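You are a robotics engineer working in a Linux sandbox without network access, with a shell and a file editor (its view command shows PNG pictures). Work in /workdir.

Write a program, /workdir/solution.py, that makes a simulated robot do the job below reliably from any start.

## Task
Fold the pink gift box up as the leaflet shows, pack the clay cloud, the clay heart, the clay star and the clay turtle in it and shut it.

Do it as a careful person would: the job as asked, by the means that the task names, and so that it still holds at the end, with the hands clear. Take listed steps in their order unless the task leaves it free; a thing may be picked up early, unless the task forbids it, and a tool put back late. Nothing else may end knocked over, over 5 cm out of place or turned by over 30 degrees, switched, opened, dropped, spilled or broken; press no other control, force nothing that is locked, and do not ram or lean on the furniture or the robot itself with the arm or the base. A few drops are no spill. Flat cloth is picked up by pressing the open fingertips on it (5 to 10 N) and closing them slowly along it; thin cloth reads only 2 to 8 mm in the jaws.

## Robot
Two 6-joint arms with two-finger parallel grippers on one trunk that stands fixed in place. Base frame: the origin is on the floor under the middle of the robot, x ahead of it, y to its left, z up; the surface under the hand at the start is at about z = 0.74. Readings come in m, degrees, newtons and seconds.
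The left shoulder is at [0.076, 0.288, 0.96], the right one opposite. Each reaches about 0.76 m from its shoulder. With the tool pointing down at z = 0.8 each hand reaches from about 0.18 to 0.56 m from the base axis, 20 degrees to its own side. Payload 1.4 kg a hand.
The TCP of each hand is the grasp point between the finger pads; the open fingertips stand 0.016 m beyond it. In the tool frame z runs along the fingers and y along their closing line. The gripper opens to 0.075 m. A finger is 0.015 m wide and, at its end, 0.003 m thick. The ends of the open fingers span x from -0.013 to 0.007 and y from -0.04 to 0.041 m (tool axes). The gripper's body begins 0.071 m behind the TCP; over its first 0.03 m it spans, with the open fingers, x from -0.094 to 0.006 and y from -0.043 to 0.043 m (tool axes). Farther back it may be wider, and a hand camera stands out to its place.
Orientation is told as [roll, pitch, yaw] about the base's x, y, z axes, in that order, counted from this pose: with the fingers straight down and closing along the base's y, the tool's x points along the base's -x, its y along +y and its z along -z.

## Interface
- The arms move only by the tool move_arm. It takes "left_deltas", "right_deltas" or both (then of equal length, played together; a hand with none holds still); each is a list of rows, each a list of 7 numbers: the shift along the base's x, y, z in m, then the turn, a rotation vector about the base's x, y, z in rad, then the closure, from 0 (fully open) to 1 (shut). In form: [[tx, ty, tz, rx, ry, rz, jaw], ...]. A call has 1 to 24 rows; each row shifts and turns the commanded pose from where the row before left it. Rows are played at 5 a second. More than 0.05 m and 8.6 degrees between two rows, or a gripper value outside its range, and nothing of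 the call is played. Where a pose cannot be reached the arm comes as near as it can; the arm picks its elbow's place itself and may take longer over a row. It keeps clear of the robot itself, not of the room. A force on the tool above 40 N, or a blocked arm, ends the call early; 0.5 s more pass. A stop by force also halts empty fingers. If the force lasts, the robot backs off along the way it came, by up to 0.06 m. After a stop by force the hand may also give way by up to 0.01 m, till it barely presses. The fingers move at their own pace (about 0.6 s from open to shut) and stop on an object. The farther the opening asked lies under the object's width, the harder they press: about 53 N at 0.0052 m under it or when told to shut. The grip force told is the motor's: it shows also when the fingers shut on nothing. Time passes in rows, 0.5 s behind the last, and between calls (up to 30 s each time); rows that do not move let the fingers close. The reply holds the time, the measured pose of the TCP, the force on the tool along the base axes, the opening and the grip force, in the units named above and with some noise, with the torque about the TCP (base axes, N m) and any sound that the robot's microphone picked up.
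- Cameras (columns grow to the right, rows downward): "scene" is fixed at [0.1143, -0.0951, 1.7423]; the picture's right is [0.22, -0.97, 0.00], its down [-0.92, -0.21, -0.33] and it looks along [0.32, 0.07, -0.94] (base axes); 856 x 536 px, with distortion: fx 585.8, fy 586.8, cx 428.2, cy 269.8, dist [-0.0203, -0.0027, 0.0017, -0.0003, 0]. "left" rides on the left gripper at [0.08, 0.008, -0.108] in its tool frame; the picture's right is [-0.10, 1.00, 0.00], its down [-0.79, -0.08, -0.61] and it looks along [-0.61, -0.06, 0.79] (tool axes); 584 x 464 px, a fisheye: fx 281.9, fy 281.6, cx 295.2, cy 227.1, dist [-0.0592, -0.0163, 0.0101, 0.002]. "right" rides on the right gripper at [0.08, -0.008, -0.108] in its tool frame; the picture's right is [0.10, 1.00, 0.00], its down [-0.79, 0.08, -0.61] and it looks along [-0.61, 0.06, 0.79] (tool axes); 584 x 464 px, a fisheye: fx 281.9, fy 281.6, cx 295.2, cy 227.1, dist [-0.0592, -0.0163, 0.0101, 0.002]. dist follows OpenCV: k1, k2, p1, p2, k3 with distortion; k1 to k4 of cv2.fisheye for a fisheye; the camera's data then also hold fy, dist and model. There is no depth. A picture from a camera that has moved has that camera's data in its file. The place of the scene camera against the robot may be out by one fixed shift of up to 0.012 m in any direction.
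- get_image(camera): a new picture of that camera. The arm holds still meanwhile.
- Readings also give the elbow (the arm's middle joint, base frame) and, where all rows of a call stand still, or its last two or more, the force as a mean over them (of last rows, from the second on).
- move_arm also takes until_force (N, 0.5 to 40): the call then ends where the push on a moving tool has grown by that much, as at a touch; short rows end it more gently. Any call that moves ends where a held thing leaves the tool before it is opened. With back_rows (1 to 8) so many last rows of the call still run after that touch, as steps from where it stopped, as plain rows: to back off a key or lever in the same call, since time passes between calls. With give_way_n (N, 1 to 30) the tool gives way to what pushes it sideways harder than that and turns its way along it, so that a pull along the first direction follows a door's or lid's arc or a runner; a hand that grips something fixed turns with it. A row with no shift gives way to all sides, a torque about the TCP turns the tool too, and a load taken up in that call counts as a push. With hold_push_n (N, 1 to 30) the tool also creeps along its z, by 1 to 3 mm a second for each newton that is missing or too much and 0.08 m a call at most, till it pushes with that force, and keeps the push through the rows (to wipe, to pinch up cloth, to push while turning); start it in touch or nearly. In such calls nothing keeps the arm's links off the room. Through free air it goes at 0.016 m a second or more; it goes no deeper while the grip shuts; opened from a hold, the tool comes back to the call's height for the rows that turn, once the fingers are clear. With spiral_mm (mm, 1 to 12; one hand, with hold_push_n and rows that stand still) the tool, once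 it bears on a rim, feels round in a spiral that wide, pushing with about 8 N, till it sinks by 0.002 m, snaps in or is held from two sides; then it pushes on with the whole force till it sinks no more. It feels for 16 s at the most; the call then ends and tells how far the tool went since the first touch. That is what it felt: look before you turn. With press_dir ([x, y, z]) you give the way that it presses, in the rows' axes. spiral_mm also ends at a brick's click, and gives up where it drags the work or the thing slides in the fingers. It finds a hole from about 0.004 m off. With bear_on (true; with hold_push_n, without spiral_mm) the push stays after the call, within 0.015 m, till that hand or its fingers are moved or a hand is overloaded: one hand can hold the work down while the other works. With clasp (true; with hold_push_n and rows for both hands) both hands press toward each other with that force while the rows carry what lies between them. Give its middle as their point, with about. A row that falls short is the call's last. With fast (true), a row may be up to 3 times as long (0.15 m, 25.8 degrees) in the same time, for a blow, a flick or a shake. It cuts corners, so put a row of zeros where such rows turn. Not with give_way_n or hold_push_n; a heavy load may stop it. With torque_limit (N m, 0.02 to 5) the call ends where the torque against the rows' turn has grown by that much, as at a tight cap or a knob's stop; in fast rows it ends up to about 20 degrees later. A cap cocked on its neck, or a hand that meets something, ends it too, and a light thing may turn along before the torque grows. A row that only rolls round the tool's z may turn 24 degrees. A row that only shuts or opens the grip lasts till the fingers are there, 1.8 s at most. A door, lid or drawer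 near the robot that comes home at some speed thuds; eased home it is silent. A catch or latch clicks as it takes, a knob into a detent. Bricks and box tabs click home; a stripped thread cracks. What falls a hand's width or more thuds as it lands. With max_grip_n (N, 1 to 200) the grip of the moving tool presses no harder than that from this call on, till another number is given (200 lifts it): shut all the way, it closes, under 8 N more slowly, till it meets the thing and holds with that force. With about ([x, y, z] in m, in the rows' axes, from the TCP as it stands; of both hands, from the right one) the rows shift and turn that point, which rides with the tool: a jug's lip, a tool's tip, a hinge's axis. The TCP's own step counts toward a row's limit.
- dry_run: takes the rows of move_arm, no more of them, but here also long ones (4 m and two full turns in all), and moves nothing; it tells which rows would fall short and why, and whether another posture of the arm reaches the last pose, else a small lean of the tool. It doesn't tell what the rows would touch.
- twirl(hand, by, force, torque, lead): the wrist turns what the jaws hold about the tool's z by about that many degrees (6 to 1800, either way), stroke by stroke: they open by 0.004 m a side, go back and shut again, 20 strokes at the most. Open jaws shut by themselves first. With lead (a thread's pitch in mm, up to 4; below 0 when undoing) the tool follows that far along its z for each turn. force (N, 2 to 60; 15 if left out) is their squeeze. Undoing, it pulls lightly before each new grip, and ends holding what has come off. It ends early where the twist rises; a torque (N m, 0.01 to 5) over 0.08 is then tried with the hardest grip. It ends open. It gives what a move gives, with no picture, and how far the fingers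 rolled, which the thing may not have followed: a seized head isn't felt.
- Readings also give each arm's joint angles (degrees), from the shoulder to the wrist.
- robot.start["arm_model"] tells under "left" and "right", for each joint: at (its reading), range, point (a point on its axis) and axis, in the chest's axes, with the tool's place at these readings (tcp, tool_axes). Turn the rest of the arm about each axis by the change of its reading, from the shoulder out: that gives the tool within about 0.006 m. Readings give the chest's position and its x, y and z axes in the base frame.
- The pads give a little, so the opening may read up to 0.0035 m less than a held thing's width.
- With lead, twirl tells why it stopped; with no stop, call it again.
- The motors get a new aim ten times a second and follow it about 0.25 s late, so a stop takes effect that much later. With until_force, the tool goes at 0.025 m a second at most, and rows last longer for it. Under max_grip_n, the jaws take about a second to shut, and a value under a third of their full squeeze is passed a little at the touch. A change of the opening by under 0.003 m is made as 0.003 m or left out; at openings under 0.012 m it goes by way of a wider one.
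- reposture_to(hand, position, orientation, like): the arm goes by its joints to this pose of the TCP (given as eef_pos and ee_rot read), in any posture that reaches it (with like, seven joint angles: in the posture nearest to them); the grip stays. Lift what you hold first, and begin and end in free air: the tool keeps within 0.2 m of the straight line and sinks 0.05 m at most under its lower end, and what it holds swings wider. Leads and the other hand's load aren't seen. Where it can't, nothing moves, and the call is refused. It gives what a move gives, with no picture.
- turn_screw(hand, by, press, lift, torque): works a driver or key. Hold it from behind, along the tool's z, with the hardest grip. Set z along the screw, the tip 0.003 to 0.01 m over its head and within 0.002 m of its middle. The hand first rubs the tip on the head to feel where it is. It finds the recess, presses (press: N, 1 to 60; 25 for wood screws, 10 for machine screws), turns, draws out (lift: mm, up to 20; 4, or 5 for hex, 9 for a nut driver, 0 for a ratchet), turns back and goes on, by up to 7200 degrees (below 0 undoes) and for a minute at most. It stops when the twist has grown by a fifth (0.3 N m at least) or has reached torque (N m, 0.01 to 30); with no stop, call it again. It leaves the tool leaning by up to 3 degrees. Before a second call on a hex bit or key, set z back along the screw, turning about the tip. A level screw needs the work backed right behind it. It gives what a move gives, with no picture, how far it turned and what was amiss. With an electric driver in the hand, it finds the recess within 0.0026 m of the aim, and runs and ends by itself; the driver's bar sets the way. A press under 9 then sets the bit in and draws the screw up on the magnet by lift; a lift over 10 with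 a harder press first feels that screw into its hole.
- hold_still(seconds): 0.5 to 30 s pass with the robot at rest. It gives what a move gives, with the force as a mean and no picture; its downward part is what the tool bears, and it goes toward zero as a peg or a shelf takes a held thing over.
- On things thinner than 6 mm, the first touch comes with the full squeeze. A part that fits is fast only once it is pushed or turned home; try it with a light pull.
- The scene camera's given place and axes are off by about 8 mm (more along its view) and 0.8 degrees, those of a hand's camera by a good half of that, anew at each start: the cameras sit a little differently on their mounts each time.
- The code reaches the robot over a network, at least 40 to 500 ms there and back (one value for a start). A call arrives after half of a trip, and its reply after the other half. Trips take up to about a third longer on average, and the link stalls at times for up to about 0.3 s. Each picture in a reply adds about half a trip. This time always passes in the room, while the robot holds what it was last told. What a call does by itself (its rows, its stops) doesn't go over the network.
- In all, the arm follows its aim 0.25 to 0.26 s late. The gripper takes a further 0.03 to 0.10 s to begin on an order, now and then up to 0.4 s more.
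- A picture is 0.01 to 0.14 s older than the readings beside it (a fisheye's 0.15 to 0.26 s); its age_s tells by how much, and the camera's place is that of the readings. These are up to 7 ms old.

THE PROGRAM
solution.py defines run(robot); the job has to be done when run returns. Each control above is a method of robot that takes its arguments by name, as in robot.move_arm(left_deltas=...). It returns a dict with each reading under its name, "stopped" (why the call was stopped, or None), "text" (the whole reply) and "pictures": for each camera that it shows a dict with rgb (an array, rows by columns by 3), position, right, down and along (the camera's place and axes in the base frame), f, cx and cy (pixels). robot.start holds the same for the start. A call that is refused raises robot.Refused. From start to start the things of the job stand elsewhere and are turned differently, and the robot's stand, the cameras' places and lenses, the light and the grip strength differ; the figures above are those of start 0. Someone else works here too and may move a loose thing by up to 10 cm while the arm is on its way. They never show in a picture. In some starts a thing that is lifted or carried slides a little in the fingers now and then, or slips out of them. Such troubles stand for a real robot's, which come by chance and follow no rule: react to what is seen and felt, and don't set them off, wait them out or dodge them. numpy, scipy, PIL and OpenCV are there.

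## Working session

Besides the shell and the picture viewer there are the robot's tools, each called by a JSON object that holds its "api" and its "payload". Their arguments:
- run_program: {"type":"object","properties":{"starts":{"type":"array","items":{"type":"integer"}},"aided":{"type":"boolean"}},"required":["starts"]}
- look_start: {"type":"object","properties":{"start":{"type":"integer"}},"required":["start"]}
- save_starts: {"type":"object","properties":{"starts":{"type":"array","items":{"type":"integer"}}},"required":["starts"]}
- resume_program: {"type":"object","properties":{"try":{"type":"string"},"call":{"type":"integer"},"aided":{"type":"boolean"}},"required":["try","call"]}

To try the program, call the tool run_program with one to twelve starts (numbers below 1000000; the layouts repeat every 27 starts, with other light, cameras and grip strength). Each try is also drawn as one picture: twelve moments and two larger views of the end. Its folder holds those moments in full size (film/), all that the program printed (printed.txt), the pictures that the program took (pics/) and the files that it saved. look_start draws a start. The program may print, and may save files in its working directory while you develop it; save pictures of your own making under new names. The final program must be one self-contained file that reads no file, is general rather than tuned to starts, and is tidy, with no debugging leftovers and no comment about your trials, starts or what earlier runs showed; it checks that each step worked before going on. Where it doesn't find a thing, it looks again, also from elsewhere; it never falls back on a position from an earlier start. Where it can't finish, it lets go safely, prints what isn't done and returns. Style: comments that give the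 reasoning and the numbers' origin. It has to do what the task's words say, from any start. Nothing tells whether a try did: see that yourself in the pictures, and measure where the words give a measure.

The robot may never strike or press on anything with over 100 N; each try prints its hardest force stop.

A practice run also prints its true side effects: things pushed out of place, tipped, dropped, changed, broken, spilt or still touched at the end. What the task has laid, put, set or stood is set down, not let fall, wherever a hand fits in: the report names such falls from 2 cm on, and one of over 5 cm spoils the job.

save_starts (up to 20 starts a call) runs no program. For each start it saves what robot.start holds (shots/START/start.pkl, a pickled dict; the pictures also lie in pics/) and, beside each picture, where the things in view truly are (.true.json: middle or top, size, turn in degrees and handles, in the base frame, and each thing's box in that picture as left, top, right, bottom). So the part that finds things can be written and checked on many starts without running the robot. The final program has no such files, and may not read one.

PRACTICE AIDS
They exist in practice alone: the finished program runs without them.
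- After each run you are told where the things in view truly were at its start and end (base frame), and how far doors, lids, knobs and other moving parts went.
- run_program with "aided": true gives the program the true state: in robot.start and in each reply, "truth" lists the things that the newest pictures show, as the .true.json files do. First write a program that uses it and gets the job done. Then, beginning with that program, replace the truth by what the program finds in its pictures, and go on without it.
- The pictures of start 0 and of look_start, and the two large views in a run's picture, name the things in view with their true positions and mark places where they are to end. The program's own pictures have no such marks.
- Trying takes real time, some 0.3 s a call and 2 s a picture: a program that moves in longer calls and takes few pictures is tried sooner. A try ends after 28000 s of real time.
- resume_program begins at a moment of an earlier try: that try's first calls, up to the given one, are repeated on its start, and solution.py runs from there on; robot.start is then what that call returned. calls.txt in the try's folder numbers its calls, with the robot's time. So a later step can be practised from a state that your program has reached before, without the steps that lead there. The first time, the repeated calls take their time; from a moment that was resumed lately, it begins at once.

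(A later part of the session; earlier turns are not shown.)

```bash
cd /workdir; cat src/f_steps.py
```

```text
# ---------------------------------------------------------------------------
# The leaflet's steps
# ---------------------------------------------------------------------------
PROP = 48  # degrees by which the flat blank is tilted at first
SQUEEZE = 10.5  # N against its cut edge meanwhile
DWELL = 7  # s; a crease takes about this long to keep what it can of a fold


def ray(degrees):
    """In crease axes: the way that a panel points at this angle."""
    sin, cos = sincos(degrees)
    return np.array([cos, 0, sin])


class Stance:
    """Poses of a hand whose jaws open across a crease of the floor, in the card's axes."""

    def __init__(self, name, facing, lean, along=0.0):
        self.name, self.axes = name, PANELS[name].axes
        self.facing, self.lean, self.along = facing, lean, along

    def aim(self, place, rise, finger=0.0, force=(0, 0, 0), opening=None):
        """Puts a fingertip at a place in the crease's axes; the hand rises from it at this angle.

        finger: -1 for the outer finger, 1 for the inner one, 0 for the middle between them.
        """
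        sin, cos = sincos(self.lean)
        z = self.facing * LEFT * sin - ray(rise) * cos
        x = -self.facing * LEFT * cos - ray(rise) * sin
        y = np.cross(z, x)
        # A leaning finger touches with its corner on the camera's side.
        point = TIP + [0.006 * (self.lean > 0), finger * (opening or 0) / 2 * (y @ ray(rise + 90)), 0]
        tool = pose(np.column_stack([x, y, z]), place + self.along * LEFT) @ shift(-point)
        return Aim(tool, force, point, opening).within(self.axes)

    def at_edge(self, angle, force=(0, 0, 0), off=(0, 0, 0)):
        """The outer finger against a side's cut edge, with the blank tilted about the opposite side's crease."""
        place = 0.2045 * ray(angle) - 0.153 * AHEAD - CARD / 2 * ray(angle + 90)
        return self.aim(place + off, 80 + 0.3 * angle, -1, force, 0.025)

    def lifting(self, angle, squeeze):
        """Friction on the edge holds half of the squeeze; the far crease yields to 1.5 N there."""
        return self.at_edge(angle, np.interp(angle, [0, 13], [-2, 1.5]) * ray(angle + 90) - squeeze * ray(angle))


def propped(shape, name, angle):
    """The blank tilted up about a side's crease, while that side stays on the table."""
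    return shape.bent({name: angle}).at(hinge(PANELS[name].crease, PANELS[name].axis, -angle))


def curl(stance, turned):
    """The inner finger rolls rim and inner wall over by this angle, while the outer one closes in on the front."""
    front = np.interp(turned, [90, 165], [82, 88])
    place = (0.051 * ray(front) + 0.007 * ray(front + min(turned, 90)) + 0.027 * ray(front + turned)
             - CARD / 2 * ray(front + turned + 90) + 0.003 * max(0, 1 - turned / 90) * AHEAD)
    rise = np.interp(turned, [30, 90, 130, 180], [78, 68, 72, 90])
    wall = CARD / 2 + place[2] * sincos(front)[1]
    opening = (wall - place[0]) / sincos(rise)[0] + np.interp(turned, [60, 105], [0.02, 0])
    return stance.aim(place, rise, 1, opening=min(0.05, opening))


def heave(stance, angle):
    """The inner finger pushes the front up. So near the rim, the front's crease gives before the weaker ones."""
    return stance.aim(0.078 * ray(angle) - 0.0045 * ray(angle + 90), np.interp(angle, [25, 87], [58, 78]), 1,
                      opening=np.interp(angle, [25, 60], [0.02, 0.04]))


def lid_at(shape, swing):
    """As the lid is pushed, the back wall goes first, till it meets the ears."""
    return shape.bent({"back": min(swing, 88), "lid": max(0, swing - 88)})


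def fork(stance, shape, swing, push=0.0):
    """The outer finger on the lid and the inner one on the flap, so that the bend between them cannot get away.

    push is the force along the lid toward its crease; it bends the flap in and keeps the box on the table.
    """
    lid = inverse(stance.axes) @ lid_at(shape, swing).axes("lid")
    rise = np.interp(swing, [105, 160, 167, 176], [60, 112, 116, 84])
    place = apply(lid, np.array([0.155, 0, -CARD / 2])) - 0.032 * ray(min(swing, 180) if swing > rise else rise)
    opening = np.interp(swing, [100, 113, 167, 176], [0.07, 0.045, 0.043, 0.05])
    # Either crease takes 0.24 N m at most; the finger is 0.12 m from the lid's.
    force = np.interp(swing, [shape.angles["back"], 88, 100], [0, 1.4, 1.9])
    return stance.aim(place, rise, -1, force * lid[:3, 2] - push * lid[:3, 0], opening)


class Folder(Worker):
    def plan_first_side(self, name, held):
        shape, ways = self.shape(), []
        high, low = propped(shape, held, PROP), propped(shape, held, kept(PROP) - 5)
        shapes = [propped(shape, held, 0), high, low, low, shape.bent({name: 55, held: kept(PROP)})]
        for arm, facing, lean, slant, twist in itertools.product(self.arms, (1, -1), (0, 15), (14, 26, 38), (0, 12, 24)):
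            stance, grip = Stance(name, facing, lean), pinch(name, 0, 0.026, -facing * slant, -facing)
            loads = [stance.lifting(angle, SQUEEZE) for angle in (0, PROP)]
            taking = low.bent({name: twist}).frames[name] @ grip
            taking = shift(apply(low.frames[name] @ grip, TIP) - apply(taking, TIP)) @ taking
            tools = [loads[0].tool, loads[1].tool, backed(taking, HOVER), taking, shapes[-1].frames[name] @ grip]
            ways.append(Way(arm, tools, shapes, [0.025, 0.025, 0.06, 0.06, 0.003], NAMES, twist / 200,
                            name=name, held=held, stance=stance, loads=loads + [Aim(taking)]))
        return self.choose(ways, self.presses([PANELS[held].crease[:2] + 0.014 * PANELS[held].outward[:2]], shapes[:4], 14))

    def first_side(self):
        """Nothing stands up yet to be gripped, and no finger gets under the flat card.

        So one hand holds a side down, and the other lifts the whole blank by the opposite cut edge, till that side's
        crease keeps it propped up. Then it pinches the raised side in the air.
        """
        pairs = [pair for pair in (SIDES, SIDES[::-1]) if self.card.angles[pair[0]] < self.card.angles[pair[1]] + 6]
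        _, way, helper, *_ = self.best_of(lambda pair: self.plan_first_side(*pair), pairs)
        arm, stance, low, squeeze = way.arm, way.stance, way.shapes[2], SQUEEZE + 4 * self.fickle
        self.park(helper.arm)
        self.hover(arm, stance.at_edge(0, off=(0.02, 0, 0.025)).tool, 0.025)
        self.press(helper)
        self.move({arm: [self.on_card(stance.at_edge(0, (0, 0, -down), (0.009, 0, 0))) for down in (0, 5)]}, step=0.005)
        hold, lifts = helper.arm.aim, [self.on_card(stance.lifting(angle, squeeze)) for angle in np.linspace(0, PROP, 9)]
        self.move({arm: [self.on_card(stance.at_edge(0, (-5, 0, -4))), lifts[0]],
                   helper.arm: hold.pushing(hold.force - 0.4 * lifts[0].force)}, step=0.005)
        self.move({arm: lifts[1:]}, step=0.005, rest=6)
        slipped = norm(apply(arm.tool, arm.point) - apply(arm.aim.tool, arm.point)) > 0.025
        rest = low.angles[way.held]
        self.move({arm: [self.on_card(aim) for aim in (stance.at_edge(36, -4 * ray(36)), stance.at_edge(rest + 4),
                                                       stance.at_edge(rest + 4, off=(0.02, 0, 0.012)))], helper.arm: hold})
        if slipped:
            raise Trouble("the blank has slipped off the finger")
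        self.believe(self.card.bent({way.held: kept(PROP)}))
        self.travel(arm, self.card.frame @ way.tools[2], OPEN, card=low.at(self.card.frame @ low.frame))
        self.move({arm: self.on_card(way.tools[3])})
        self.clamp(arm)
        self.lift_off(helper.arm)
        self.move({arm: self.on_card(Aim(way.tools[4], -2 * UP))})
        self.fold_side(arm, way.name, 55)

    def fold_side(self, arm, name, now):
        """Folds a pinched side far over, so that it rests upright; the table bears the floor."""
        self.believe(self.card.bent({name: now}))
        grip = inverse(self.card.frames[name]) @ arm.aim.tool
        self.holder = Way(arm, np.eye(4), [self.shape()], wall=name, grip=grip)
        self.park(self.other(arm))
        # The side lags some 5 degrees behind the hand. It must not rest beyond upright, or the inner wall hits it.
        top, rest = 145, kept(140)
        shapes = [self.shape().bent({name: angle}) for angle in (now, rest, 115, top)]
        way = Way(arm, [shape.frames[name] @ grip for shape in shapes], shapes, touches=NAMES, wall=name, grip=grip)
        self.bring(self.choose([way], slides=self.slides([way])))

        def aims(first, last, down):
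            return [Aim(self.card.bent({name: angle}).frames[name] @ grip, -down * UP)
                    for angle in np.linspace(first, last, 9)[1:]]

        self.move({arm: aims(now, top, 3)})
        self.wait(DWELL)
        self.move({arm: aims(top, rest, 1) + aims(rest, rest, 0)[:1]}, step=0.016)
        self.check_grip(arm)
        self.believe(self.card.bent({name: rest}), 0.008)

    def pinch_ways(self, name, grips, paths, costs=None, twisted=False):
        """Each grip on a panel with each path of shapes. If twisted, the hand comes turned as for the second shape."""
        ways = []
        for shapes, cost in zip(paths, costs or [0] * len(paths)):
            frames = np.array([shape.frames[name] for shape in shapes])
            result = {fold: angle for fold, angle in shapes[-1].angles.items() if angle != self.card.angles[fold]}
            for grip in grips:
                tools = frames @ grip
                if twisted:
                    tools[0] = shift(apply(tools[0], TIP) - apply(tools[1], TIP)) @ tools[1]
                tools = [backed(tools[0], HOVER), *tools, backed(tools[-1], HOVER)]
                openings = [AROUND] * 2 + [0.003] * (len(shapes) - 1) + [0.03]
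                ways += [Way(arm, tools, [shapes[0], *shapes, shapes[-1]], openings, [name], cost, name=name, grip=grip,
                             twisted=twisted, tilted=shapes[0].frame[2, 2] < 0.999, result=result) for arm in self.arms]
        return ways

    def follow(self, way, shapes, **options):
        """Leads the pinched panel through these shapes; the holding hand keeps the floor on the table."""
        fine = [a.toward(b, share) for a, b in zip(shapes, shapes[1:]) for share in (0.25, 0.5, 0.75, 1)]
        self.move({way.arm: [self.on_card(shape.frames[way.name] @ way.grip) for shape in fine],
                   self.holder.arm: [self.holding(shape) for shape in fine]}, **options)
        self.check_grip(way.arm)

    def note_hold(self):
        """A look may have shifted the card as believed; the holding hand is not to drag it after."""
        self.holder.actual = inverse(self.card.frames[self.holder.wall]) @ self.holder.arm.aim.tool

    def holding(self, shape):
        down = 3 * (shape.frame[2, 2] > 0.999)
        return self.on_card(Aim(shape.frames[self.holder.wall] @ self.holder.actual, -down * UP))

    def pinch_first(self, way):
        """Takes a panel between the fingers; gives the shapes that it is to go through from there."""
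        arm, shape = way.arm, self.shape()
        self.move({self.holder.arm: self.holder.arm.aim.pushing(-3 * UP)})
        self.hover(arm, way.tools[0], OPEN if way.tilted else AROUND)
        self.note_hold()
        # A panel that lies on the table is got at by tilting the card with the holding hand.
        if way.tilted:
            self.move({self.holder.arm: [self.holding(shape.toward(way.shapes[0], share)) for share in (0.25, 0.5, 0.75, 1)]})
        self.move({arm: [self.on_card(tool) for tool in way.tools[:2]]})
        self.settle(arm, 0.003)
        self.clamp(arm, self.on_card(way.tools[1 + way.twisted]))
        return way.shapes[1 + way.twisted:-1]

    def plan_crease(self, ways, walls, slides=None):
        return self.choose(ways, self.wall_grips(walls, ways[0].shapes if ways[0].tilted else None),
                           slides or self.any_slides())

    def crease(self, plan):
        """Pinches a panel, leads it through its path, dwells at the last but one shape and lets it go at the last."""
        way = plan.way
        self.bring(plan)
        shapes = self.pinch_first(way)
        self.follow(way, shapes[:-1], step=0.016)
        self.wait(DWELL)
        self.follow(way, shapes[-2:], step=0.022)
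        self.open_and_leave(way.arm)
        self.believe(self.card.bent(way.result), 0.005)
        self.look(way.arm)

    def second_side(self, name):
        """The hand on the first side tilts the blank, so that the other can pinch the second side in the air."""
        first = SIDES[name == SIDES[0]]
        shape, edge = self.shape(), PANELS[first]
        # The first crease is soft now, and lets the blank droop by some 15 degrees.
        tilted = Card(hinge(edge.crease * [1, 1, 0], edge.axis, -21), shape.angles | {first: shape.angles[first] - 15})
        shapes = [tilted, tilted.toward(shape.bent({name: 55}), 0.5), shape.bent({name: 55})]
        grips = [pinch(name, 0, 0.026, slant, np.sign(slant)) for slant in (-38, -28, -18, 18, 28, 38)]
        plan = self.plan_crease(self.pinch_ways(name, grips, [shapes]), [first])
        way = plan.way
        self.bring(plan)
        self.follow(way, self.pinch_first(way))
        self.move({way.arm: way.arm.aim.pushing(-3 * UP)})
        self.let_go()
        self.fold_side(way.arm, name, 55)

    def side(self, name):
        if self.card.angles[name] > 35:
            grips = [way for way in self.wall_grips([name]) if abs(way.grip[2, 3]) < 1]
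            way = max(grips, key=lambda way: self.margins(way, self.card.frame[None])[0])
            self.take(way)
            self.fold_side(way.arm, name, self.card.angles[name])
        else:
            self.second_side(name)

    def ears(self, names):
        """Step 3: folds whichever of these ears is the easiest to get at."""
        shape, slides = self.shape(), self.any_slides()

        def plan(name):
            # The back wall jams on ears that stand out; the front is rolled over them with more force.
            now, top = shape.angles[name], 152 if "back" in name else 142
            outer = np.sign(PANELS[name].axis[1] * -PANELS[name].crease[1])  # which way the ear's top edge lies
            grips = [pinch(name, 0, 0.04, outer * slant, outer * flip)
                     for slant, flip in ((90, 1), (102, 1), (114, 1), (78, 1), (66, 1), (62, -1), (50, -1))]
            twists = (0, 15, 28)
            paths = [[shape.bent({name: angle}) for angle in (now, now + twist, 90, top, kept(top))] for twist in twists]
            ways = self.pinch_ways(name, grips, paths, [twist / 200 for twist in twists], twisted=True)
            return self.plan_crease(ways, [side for side in SIDES if side != PANELS[name].parent], slides)

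        self.crease(self.best_of(plan, names))

    def raise_front(self):
        """Step 4. The hand on a side lifts the blank's front end, so that the other can pinch the front by a corner."""
        shape = self.shape()
        shapes = [shape.bent({"front": angle}).at(hinge(np.array([0.33, 0, 0]), LEFT, pitch))
                  for angle, pitch in ((shape.angles["front"], 9), (30, 5), (55, 0), (78, 0), (kept(72), 0))]
        grips = [pinch("front", 0.054 * s, 0.032, slant * s, flip)
                 for s in (1, -1) for slant in (30, 38, 46, 54) for flip in (1, -1)]
        ways = self.pinch_ways("front", grips, [shapes])
        for way in ways:
            way.touches = ["front", "rim", "inner"]
        self.crease(self.plan_crease(ways, SIDES))

    def front(self):
        """Step 5: rim and inner wall roll over the ears, and the tabs click."""
        shape, ways = self.shape(), []
        up = shape.bent({"front": 85})
        over = shape.bent({"front": 88, "rim": 90, "inner": 90})
        for arm, facing, lean, along in itertools.product(self.arms, (1, -1), (0, 14, 26), (-0.02, 0, 0.02)):
            stance = Stance("front", facing, lean, along)
            aims = [heave(stance, 30).within(shift(-0.04 * AHEAD)),
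                    curl(stance, 30), curl(stance, 90), curl(stance, 180), stance.aim(0.07 * UP, 90, opening=0)]
            ways.append(Way(arm, [aim.tool for aim in aims], [shape, up, up, over, over],
                            [aim.opening for aim in aims], NAMES, abs(along) + lean / 400, stance=stance))
        plan = self.choose(ways, self.presses([(0.02, -0.025), (0.02, 0.025)], [shape], 20), self.any_slides())
        way, helper, arm, stance = plan.way, plan.helper, plan.way.arm, plan.way.stance
        self.bring(plan)
        self.let_go()
        self.park(arm)
        self.press(helper)
        self.hover(arm, way.tools[0], way.openings[0])
        force, self.heard = np.zeros(3), ""
        self.believe(self.card.bent({"front": kept(85)}))
        for aim in [heave(stance, angle) for angle in (32, 50, 65, 77, 87)] + [
                curl(stance, turned) for turned in range(30, 181, 15)]:
            force = self.steer(arm, self.on_card(aim), force)
        # The tabs drag on the floor; pulling upward frees them while the jaws squeeze the wall together.
        arm.wanted_opening = 0
        self.move({arm: arm.aim.pushing(4 * UP)}, rest=5, max_grip_n=60)
        if not 0.005 < arm.opening < 0.018:
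            raise Trouble("the inner wall is not rolled in")
        self.believe(over.at(self.card.frame))
        self.open_and_leave(arm)
        self.look(arm)
        for _ in range(2):
            self.move({arm: self.on_card(stance.aim(np.array([-0.0035, 0, 0.066]), 90, opening=0))}, rest=2)
            self.settle(arm)
            self.move({arm: [self.on_card(stance.aim(np.array([-0.0035, 0, 0.053]), 90, 0, -push * UP))
                             for push in (0, 8, 14, 20)]}, step=0.005, rest=2)
            self.lift_off(arm)
            if "click" in self.heard:
                break
        else:
            raise Trouble("the tabs have not clicked")
        self.locked = True
        self.lift_off(helper.arm)
        self.believe(self.card.bent({name: 89 for name in FOLDS if name.endswith(("side", "front ear"))} | {"front": 90}))

    def back(self):
        """Step 6. The hand on the front wall tilts the tray, so that the other can pinch the lid's far end."""
        shape = self.shape()
        flat = shape.angles["back"] + shape.angles["lid"] < 15
        start = shape.at(hinge(np.array([-0.083, 0, 0]), -LEFT, 15)) if flat else shape
        shapes = [start, shape.bent({"back": 26}), shape.bent({"back": 60}), shape.bent({"back": 90}),
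                  shape.bent({"back": kept(88)})]
        grips = [pinch("flap", along, 0.012, slant, flip) for along in (-0.03, 0.03)
                 for slant in (-75, -55, -35, -15, 15, 35, 55, 75) for flip in (1, -1)]
        ways = self.pinch_ways("flap", grips, [shapes])
        for way in ways:
            way.touches = ["flap", "lid"]
        self.crease(self.plan_crease(ways, ["front"]))

    def lid_flap(self, name, top):
        """Step 7. The pinch also leads the springy lid, so that the wrist can reach the whole way."""
        shape, now, back = self.shape(), self.card.angles[name], self.card.angles["back"]
        if name == "flap":
            grips = [pinch(name, along, 0.024, slant, flip) for along in (-0.03, 0, 0.03)
                     for slant in (-45, -30, -15, 0, 15, 30, 45) for flip in (1, -1)]
        else:
            end = PANELS[name].axis[0]  # along the crease, which way the lid's end lies
            grips = [pinch(name, -end * along, 0.026, -end * slant, flip)
                     for along, slant in ((0.04, 85), (0.04, 70), (0.04, 55), (0.03, 35), (0, 0)) for flip in (1, -1)]
        paths, costs = [], []
        for first, last in itertools.product((-25, 0, 18), repeat=2):
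            steps = [(now, 0), (now + 8, 0), (now + 20, first), (85, (first + last) / 2), (top, last), (kept(top), 0)]
            paths.append([shape.bent({name: angle, "back": back + more}) for angle, more in steps])
            costs.append((abs(first) + abs(last)) / 400)
        self.crease(self.plan_crease(self.pinch_ways(name, grips, paths, costs, twisted=True), ["front"]))

    def shut(self):
        """Step 8. One hand holds the front wall till the lid is well past upright; the other does the rest alone."""
        shape = self.shape()
        first = shape.angles["back"] + shape.angles["lid"]
        swings = [first - 8, first, 70, 95, 115, 140, 165, 178]
        shapes = [lid_at(shape, max(swing, first)) for swing in swings]
        ways = []
        for arm, facing, lean, along in itertools.product(self.arms, (1, -1), (0, 12, 24, 36), (-0.02, 0.02)):
            stance = Stance("back", facing, lean, along)
            aims = [fork(stance, shape, swing) for swing in swings]
            ways.append(Way(arm, [aim.tool for aim in aims], shapes, [aim.opening for aim in aims], NAMES,
                            lean / 300, stance=stance))
        plan = self.choose(ways, self.wall_grips(["front"], shapes[:5]), self.any_slides())
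        arm, stance = plan.way.arm, plan.way.stance
        self.bring(plan)

        def lead(swings, pushes):
            return [self.on_card(fork(stance, shape, swing, push)) for swing, push in zip(swings, pushes)]

        self.move({self.holder.arm: self.holder.arm.aim.pushing(-3 * UP)})
        self.hover(arm, backed(plan.way.tools[0], 0.02), 0.07)
        swings = np.linspace(first - 8, 115, 12)
        self.move({arm: lead(swings, np.interp(swings, [105, 115], [0, 3]))})
        self.believe(lid_at(shape, 115).at(self.card.frame))
        holder = self.holder.arm
        self.let_go()
        self.park(holder)
        swings = np.linspace(120, 158, 6)
        self.move({arm: lead(swings, np.interp(swings, [120, 158], [3, 2]))}, step=0.008)
        self.move({arm: lead([162, 165, 168], [2.5] * 3)}, step=0.004)
        self.move({arm: lead([172, 176, 179], [1, 0, 0])}, step=0.005)
        self.move({arm: arm.aim.pushing(-14 * UP)}, rest=2)
        self.wait(DWELL)
        self.lift_off(arm)
        self.believe(lid_at(shape, 178).at(self.card.frame))
        self.look(arm)
```

```bash
cd /workdir; cat src/e_work.py
```

```text
# ---------------------------------------------------------------------------
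# Choosing how and where to do a piece of work, and bringing the card there
# ---------------------------------------------------------------------------
HOVER = 0.045  # a hand comes in from this far behind its grip
SIDES = ("left side", "right side")
AROUND = 0.045  # opening of jaws that go round a panel


def places_around(frame):
    """A grid of places (x, y, heading) where both hands reach the box's floor, and the index of this frame in it."""
    axes = []
    for here, low, high in zip(frame[:2, 3], (0.29, -0.17), (0.55, 0.13)):
        axes.append(here + 0.02 * np.arange(min(0, np.ceil((low - here) / 0.02)), max(0, (high - here) // 0.02) + 1))
    axes.append(flat_place(frame)[2] + np.arange(-150, 151, 10))
    index = tuple(np.abs(axis - here).argmin() for axis, here in zip(axes, flat_place(frame)))
    return np.stack(np.meshgrid(*axes, indexing="ij"), -1), index


def flood(free, start):
    """How many steps lead from the start to each free node of a grid."""
    steps = np.full(free.shape, np.inf)
    steps[start] = 0
    while True:
        farther = np.where(free, np.minimum(steps, ndimage.minimum_filter(steps, 3, mode="nearest") + 1), steps)
        if (farther == steps).all():
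            return steps
        steps = farther


def pinch(name, along, out, slant, flip):
    """A grip on a panel, in the axes of the flat blank, so far along its crease and out from it.

    The hand comes from the panel's free end, slanted toward the crease's y; flip tells on which side its camera is.
    """
    sin, cos = sincos(slant)
    x, z = flip * np.array([-sin, cos, 0]), -np.array([cos, sin, 0])
    return PANELS[name].axes @ pose(np.column_stack([x, np.cross(z, x), z]), [out, along, 0]) @ shift(-TIP)


def upright(tip, yaw, lean=0.0, toward=None):
    """Fingers down at a point; they lean to the camera's side, or toward a given heading."""
    toward = yaw + 180 if toward is None else toward
    tilt = about(UP, toward) @ about(LEFT, lean) @ about(UP, yaw - toward)
    return pose(tilt @ TOOL_DOWN, tip) @ shift(-TIP)


def parking(arm):
    """Out of the card's and the other hand's way."""
    return upright([0.25, 0.32 * arm.side, 0.95], 10 * arm.side, 5)


class Way:
    """One way for one hand to take part in a piece of work: its poses, in the axes of the card's place."""

    def __init__(self, arm, tools, shapes, opening=0.003, touches=(), cost=0.0, **details):
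        self.arm, self.shapes, self.touches, self.cost = arm, shapes, touches, cost
        self.tools = np.broadcast_to(tools, (len(shapes), 4, 4))
        self.openings = np.broadcast_to(opening, len(shapes))
        self.wall = None
        self.loads = []  # aims with the forces that the hand will use, where these are large
        self.__dict__.update(details)


Plan = collections.namedtuple("Plan", "score way helper frame node slides")


class Worker(Sight):
    """Margins are shares of what is ample: 1 is all that one could wish, 0 is touch or the end of reach."""

    def __init__(self, robot):
        super().__init__(robot)
        self.locked = False  # whether the inner wall's tabs have clicked into the floor
        self.chance = np.random.default_rng(0)
        self.fickle = 0.0  # how much chance there is in a choice; more after a failure

    def figure_balls(self, but=None):
        return np.array([(*figure.place, figure.radius) for name, figure in self.figures.items()
                         if name != but and name not in self.taken]).reshape(-1, 4)

    def margin(self, arm, tools):
        """Of reach, and of room toward stand, leaflet, wall and table."""
        margin = np.atleast_1d(arm.spare(tools) / 15)
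        good = margin > 0
        places, radii = apply(np.reshape(tools, margin.shape + (4, 4))[good], BULK[:, :3]), BULK[:, 3]
        margin[good] = np.min([margin[good], (from_stand(places) - radii).min(-1) / 0.025,
                               (self.from_room(places) - radii).min(-1) / 0.04,
                               (places[..., 2] - radii - TABLE)[:, :-1].min(-1) / 0.015], 0)
        return np.minimum(margin, 1)

    def card_margin(self, shapes, frames):
        """How clear the card, in these shapes, is of leaflet, figures and stand in each of these places."""
        rims = np.vstack([shape.rims() for shape in shapes])
        outline = rims[cv2.convexHull(rims[:, :2].astype("float32"), returnPoints=False)[:, 0]]
        outline = np.linspace(outline, np.roll(outline, 1, 0), 4, endpoint=False).reshape(-1, 3)
        points = apply(frames, outline)
        margin = np.minimum(self.from_room(points).min(-1), points[..., 0].min(-1) - 0.1) / 0.02
        if rims[:, 2].max() > 0.12:
            margin = np.minimum(margin, apply(frames, rims[rims[:, 2] > 0.12])[..., 0].min(-1) / 0.02 - STAND[0] / 0.02)
        for *place, radius in self.figure_balls():
            local = apply(inverse(frames), np.array(place))
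            margin = np.minimum(margin, (cdist(local[:, :2], rims[:, :2]).min(1) - radius) / 0.02)
        return np.minimum(margin, 1)

    def own_margin(self, way):
        """Of the hand toward the card. Fingertips have to come near it, so they count as thinner."""
        margin = 1.0
        for tool, shape, opening in zip(way.tools, way.shapes, way.openings):
            hand = hand_balls(opening)
            hand[:, 3] -= np.interp(hand[:, 2], [-0.045, -0.015], [0, 0.009])
            margin = min(margin, shape.clearance(moved(hand, tool), way.touches) / 0.012)
        return margin

    def margins(self, way, frames):
        margin = np.full(len(frames), self.own_margin(way))
        for tool in np.unique(way.tools, axis=0):
            good = margin > 0
            if good.any():
                margin[good] = np.minimum(margin[good], self.margin(way.arm, frames[good] @ tool))
        return margin

    def joint_margin(self, ways, shapes, frame):
        """Of whole arms toward each other, the card and the figures."""
        margin = 1
        for number, shape in enumerate(shapes):
            # A way with one pose keeps it; one with fewer poses than there are shapes has left by then.
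            arms = [way.arm.balls(way.arm.solve(frame @ way.tools[number % len(way.tools)])[0],
                                  hand_balls(way.openings[number % len(way.tools)]))
                    for way in ways if not 1 < len(way.tools) <= number]
            for balls in arms:
                # Fingers are meant to come near the card; their roots may lie against it.
                stout = moved(balls[balls[:, 3] > 0.0095], inverse(frame))
                stout[:, 3] -= 0.009 * (stout[:, 3] < 0.013)
                margin = min(margin, shape.clearance(stout) / 0.012, apart(balls, self.figure_balls()) / 0.01)
            if len(arms) == 2:
                margin = min(margin, (apart(*arms) - 0.01) / 0.04)
        for way, aim in [(way, aim.within(frame)) for way in ways for aim in way.loads if margin > 0]:
            # An arm counts as blocked when it is 0.115 m from the pose asked for, as it may be under a load.
            yielded = gap(aim.tool, way.arm.chain.forward(way.arm.bearing(aim) + way.arm.offsets)[0])
            margin = min(margin, (0.11 - norm(yielded[:3])) / 0.03)
        if all(way.loads for way in ways) and margin > 0:
            # The robot keeps the poses that are asked for apart, and under a load these lie far beyond the true ones.
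            for aims in itertools.product(ways[0].loads, ways[1].loads[:1]):
                arms = [way.arm.balls(way.arm.bearing(aim.within(frame)) + way.arm.offsets, hand_balls(way.openings[0]))
                        for way, aim in zip(ways, aims)]
                margin = min(margin, apart(*arms) / 0.08)
        return margin

    def robot_allows(self, ways, frame):
        """The robot keeps its arms farther apart than their shapes need, and goes by the poses asked for; ask it."""
        aims = [way.loads or [Aim(tool) for tool in way.tools] for way in ways]
        count = len(aims[0]) if ways[1].loads or len(aims[1]) == 1 else min(map(len, aims))
        rows = {}
        for way, some in zip(ways, aims):
            arm = way.arm
            tools = [arm.command] + [arm.chain.forward(arm.bearing(aim.within(frame)))[0]
                                     for aim in [Aim(way.tools[0])] + [some[n if len(some) >= count else 0] for n in range(count)]]
            rows[arm.name + "_deltas"] = [[*map(float, gap(a, b)), 0.5] for a, b in zip(tools, tools[1:])]
        try:
            text = self.robot.dry_run(**rows)["text"]
        except self.robot.Refused:
            return True
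        return "other arm" not in text or "(row 1:" in text

    def slides(self, grips):
        """For each of these grips that can be had now: in how many steps it slides the card to each place."""
        shape, (places, here) = self.shape(), places_around(self.card.frame)
        frames = place_at(*np.moveaxis(places, -1, 0))
        room = self.card_margin([shape], frames.reshape(-1, 4, 4)).reshape(places.shape[:3])
        roomy = room >= min(0.3, room[here] - 0.1)
        found = []
        for way in grips:
            tools = [way.tools[0], backed(way.tools[0], HOVER)]
            taking = Way(way.arm, tools, [shape] * 2, 0.036, way.touches)
            if way.cost == 0 or min(self.margins(taking, frames[here][None])[0],
                                    self.joint_margin([taking], taking.shapes, frames[here])) > 0.2:
                reach = np.full(room.shape, -np.inf)
                reach[roomy] = self.margin(way.arm, frames[roomy] @ way.tools[0])
                found.append((way, flood(reach >= min(0.3, reach[here] - 0.1), here), reach))
        return found

    def choose(self, ways, helps=(), slides=()):
        """The best of these ways, the best help by the other hand, and the best place that the card can be slid to."""
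        places, here = places_around(self.card.frame)
        steps = np.min([flood(np.zeros(places.shape[:3], bool), here)] + [slide[1] for slide in slides], 0)
        nodes = np.argwhere(steps < np.inf)
        frames = place_at(*places[tuple(nodes.T)].T)
        room = self.card_margin([s for way in ways[:1] + ways[-1:] for s in way.shapes], frames) if slides else np.ones(1)
        nodes, frames, room = nodes[room > 0], frames[room > 0], room[room > 0]
        # Sliding the card far costs time and is a risk; so is a new grip.
        away = norm(nodes - here)
        toll = 0.018 * away + 0.04 * (away > 0) + self.fickle * self.chance.random(len(nodes))

        def rated(candidates):
            found = [(way, np.minimum(room, self.margins(way, frames))) for way in candidates]
            return [(way, margin, way.cost + self.fickle * self.chance.random())
                    for way, margin in found if margin.max(initial=0) > 0]

        options = []
        helpers = rated(helps) if helps else [(None, room, 0)]
        for (way, first, cost), (helper, second, more) in itertools.product(rated(ways), helpers):
            if helper is None or helper.arm is not way.arm:
                margin = np.minimum(first, second)
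                best = np.argmax(np.where(margin > 0, margin - toll, -9))
                if margin[best] > 0:
                    options.append((margin[best], toll[best] + cost + more, way, helper, best))
        checked = []
        for margin, cost, way, helper, best in sorted(options, key=lambda option: option[1] - option[0])[:1200]:
            if sum(plan.score >= margin - cost for plan in checked) >= 12:
                break
            margin = min(margin, self.joint_margin([way, helper] if helper else [way], way.shapes, frames[best]))
            if margin > 0:
                checked.append(Plan(margin - cost, way, helper, frames[best], tuple(nodes[best]), slides))
        for plan in sorted(checked, key=lambda plan: -plan.score)[:40]:
            if plan.helper is None or self.robot_allows([plan.way, plan.helper], plan.frame):
                return plan
        raise Trouble("no way to reach it")

    @staticmethod
    def best_of(planner, choices):
        plans = []
        for choice in choices:
            with contextlib.suppress(Trouble):
                plans.append(planner(choice))
        if not plans:
            raise Trouble("no way to reach it")
        return max(plans, key=lambda plan: plan.score)

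    def shape(self):
        """The card as it is, in the axes of its place."""
        return Card(np.eye(4), self.card.angles)

    def wall_grips(self, walls, shapes=None, arms=None):
        """Ways to hold the card by a standing wall; the present one is the cheapest."""
        shapes = shapes or [self.shape()]
        grips = []
        for arm, wall, along, slant, flip in itertools.product(
                arms or self.arms, walls, (-0.025, 0.025), (-42, -28, -12, 12, 28, 42), (1, -1)):
            if flip * slant > -20:
                grips.append((arm, wall, pinch(wall, along, 0.026, slant, flip), 0.15))
        if self.holder and self.holder.wall in walls and self.holder.arm in (arms or self.arms):
            grips.append((self.holder.arm, self.holder.wall, self.holder.grip, 0))
        return [Way(arm, [shape.frames[wall] @ grip for shape in shapes], shapes, 0.009 if wall == "front" else 0.003,
                    [wall] + ["rim", "inner", "left front ear", "right front ear"] * (wall == "front"),
                    cost, wall=wall, grip=grip) for arm, wall, grip, cost in grips]

    def any_slides(self):
        walls = ["front"] * self.locked + [name for name in SIDES if self.card.angles[name] > 45]
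        return self.slides(self.wall_grips(walls))

    def travel(self, arm, tool, opening=None, load=(), card=None):
        """Through free air, by the joints, to a pose in the base frame; load is what the hand holds, as balls."""
        end, spare = arm.solve(tool)
        if spare < 0:
            raise Trouble(f"the {arm.name} hand cannot reach that far")
        if opening is not None:
            arm.wanted_opening = opening
        hand = np.vstack([hand_balls(arm.wanted_opening), *load])
        other, figures, card = self.other(arm).balls(), self.figure_balls(), card or self.card

        def clearance(joints):
            balls = arm.balls(joints, hand)
            places, radii = balls[:, :3], balls[:, 3]
            stand = np.where(places[:, 2] - radii < 1.0, from_stand(places), 1)  # the upper arm rises from it
            fixed = np.min([places[:, 2] - TABLE, stand, self.from_room(places) - 0.005], 0) - radii
            return min(fixed.min(), apart(balls, figures),
                       apart(balls, other) - 0.03, card.clearance(balls) if card else 1)

        if clearance(end) < -0.025:
            raise Trouble(f"there is no room for the {arm.name} hand")
        path, arm.trim = [arm.goal + arm.offsets], np.zeros(6)
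        for joints in route(arm, end, clearance)[1:]:
            count = 1 + int(np.abs((joints - path[-1]) / [0.08, 0.08, 0.09, 0.11, 0.11, 0.13]).max())
            path += list(np.linspace(path[-1], joints, count + 1)[1:])
        self.move({arm: [Aim(tool) for tool in arm.chain.forward(np.array(path[1:]))[0]]}, step=0.045, rest=1)
        arm.rebase()

    def park(self, *arms):
        for arm in arms:
            if norm(gap(arm.aim.tool, parking(arm))[:3]) > 0.03:
                self.travel(arm, parking(arm))

    def on_card(self, aim):
        return (aim if isinstance(aim, Aim) else Aim(aim)).within(self.card.frame)

    def hover(self, arm, tool, opening):
        """Goes to a pose in the card's axes and looks; follows the card if it proves to be elsewhere."""
        for _ in range(3):
            self.travel(arm, self.card.frame @ tool, opening)
            self.look(arm)
            if norm(gap(arm.tool, self.card.frame @ tool)[:3]) < 0.02:
                return
        raise Trouble("the card is not where it was seen")

    def clamp(self, arm, aim=None):
        """Shuts the jaws on card. Empty they read 0, on one ply 2.3 mm."""
        arm.wanted_opening = 0
        self.move({arm: aim or arm.aim}, step=0.004, rest=4, max_grip_n=50)
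        self.check_grip(arm)

    @staticmethod
    def check_grip(arm):
        if not 0.001 < arm.opening < 0.013:
            raise Trouble(f"the {arm.name} hand has no hold of the card")

    def open_and_leave(self, arm):
        self.move({arm: Aim(arm.aim.tool, opening=arm.wanted_opening)})
        self.jaws(arm, np.clip(arm.opening + 0.014, 0.03, OPEN))
        tools = [backed(arm.aim.tool, distance) for distance in (0.015, 0.03, HOVER)]
        self.move({arm: [Aim(tool) for tool in tools if arm.spare(tool) > 0] or arm.aim}, step=0.015)

    def let_go(self):
        if self.holder:
            arm, self.holder = self.holder.arm, None
            self.open_and_leave(arm)
            self.believe(self.card)

    def take(self, way):
        if not (self.holder and self.holder.arm is way.arm and np.array_equal(self.holder.grip, way.grip)):
            self.let_go()
            self.park(self.other(way.arm))
            self.hover(way.arm, backed(self.shape().frames[way.wall] @ way.grip, HOVER), 0.036)
            self.move({way.arm: Aim(self.card.frames[way.wall] @ way.grip)})
            self.settle(way.arm, 0.003)
            self.clamp(way.arm)
            self.holder = way

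    def bring(self, plan):
        """Slides the card to the plan's place by a wall, if it is not there; then the helper takes its wall."""
        places, here = places_around(self.card.frame)
        if plan.node != here:
            def toll(slide):
                way, steps, reach = slide
                keeps = plan.helper and plan.helper.wall == way.wall and plan.helper.arm is way.arm \
                    and np.array_equal(plan.helper.grip, way.grip)
                return 0.02 * steps[plan.node] + way.cost - 0.15 * bool(keeps) - 0.5 * min(reach[here], reach[plan.node])

            way, steps, _ = min((slide for slide in plan.slides if slide[1][plan.node] < np.inf), key=toll)
            path = [plan.node]
            while steps[path[0]] > 0:
                # Back through the flood, as near to the straight line as it allows.
                count, node = steps[path[0]], np.array(path[0])
                before = [other for other in np.argwhere(steps == count - 1) if np.abs(other - node).max() == 1]
                path.insert(0, tuple(min(before, key=lambda other: norm(
                    other - here - (plan.node - np.array(here)) * (count - 1) / steps[plan.node]))))
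            self.take(way)
            self.park(self.other(way.arm))
            held = inverse(self.card.frame) @ way.arm.aim.tool
            self.move({way.arm: [Aim(place_at(*places[node]) @ held) for node in path[1:]]}, step=0.02, rest=1)
            self.believe(self.card.at(plan.frame), 0.008)
            self.check_grip(way.arm)
        if plan.helper and plan.helper.wall:
            self.take(plan.helper)

    def presses(self, spots, shapes, newtons):
        """Ways to hold the card down with shut fingertips."""
        flat = [name for name in NAMES if all(shape.frames[name][2, 2] > 0.99 for shape in shapes)]
        leans = [(0, 0)] + list(itertools.product((12, 24), range(0, 360, 45)))
        tools = [(upright([*spot, 0.005], yaw, lean, toward), lean)
                 for spot, yaw, (lean, toward) in itertools.product(spots, range(0, 360, 45), leans)]
        return [Way(arm, tool, shapes, 0, flat, lean / 300, loads=[Aim(tool, -newtons * UP)])
                for arm in self.arms for tool, lean in tools]

    def press(self, way):
        self.hover(way.arm, backed(way.tools[0], 0.025), 0)
        self.move({way.arm: [self.on_card(way.tools[0]), self.on_card(way.loads[-1])]}, step=0.007)

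    def lift_off(self, arm):
        self.move({arm: [Aim(arm.aim.tool), Aim(backed(arm.aim.tool, 0.025))]})
```

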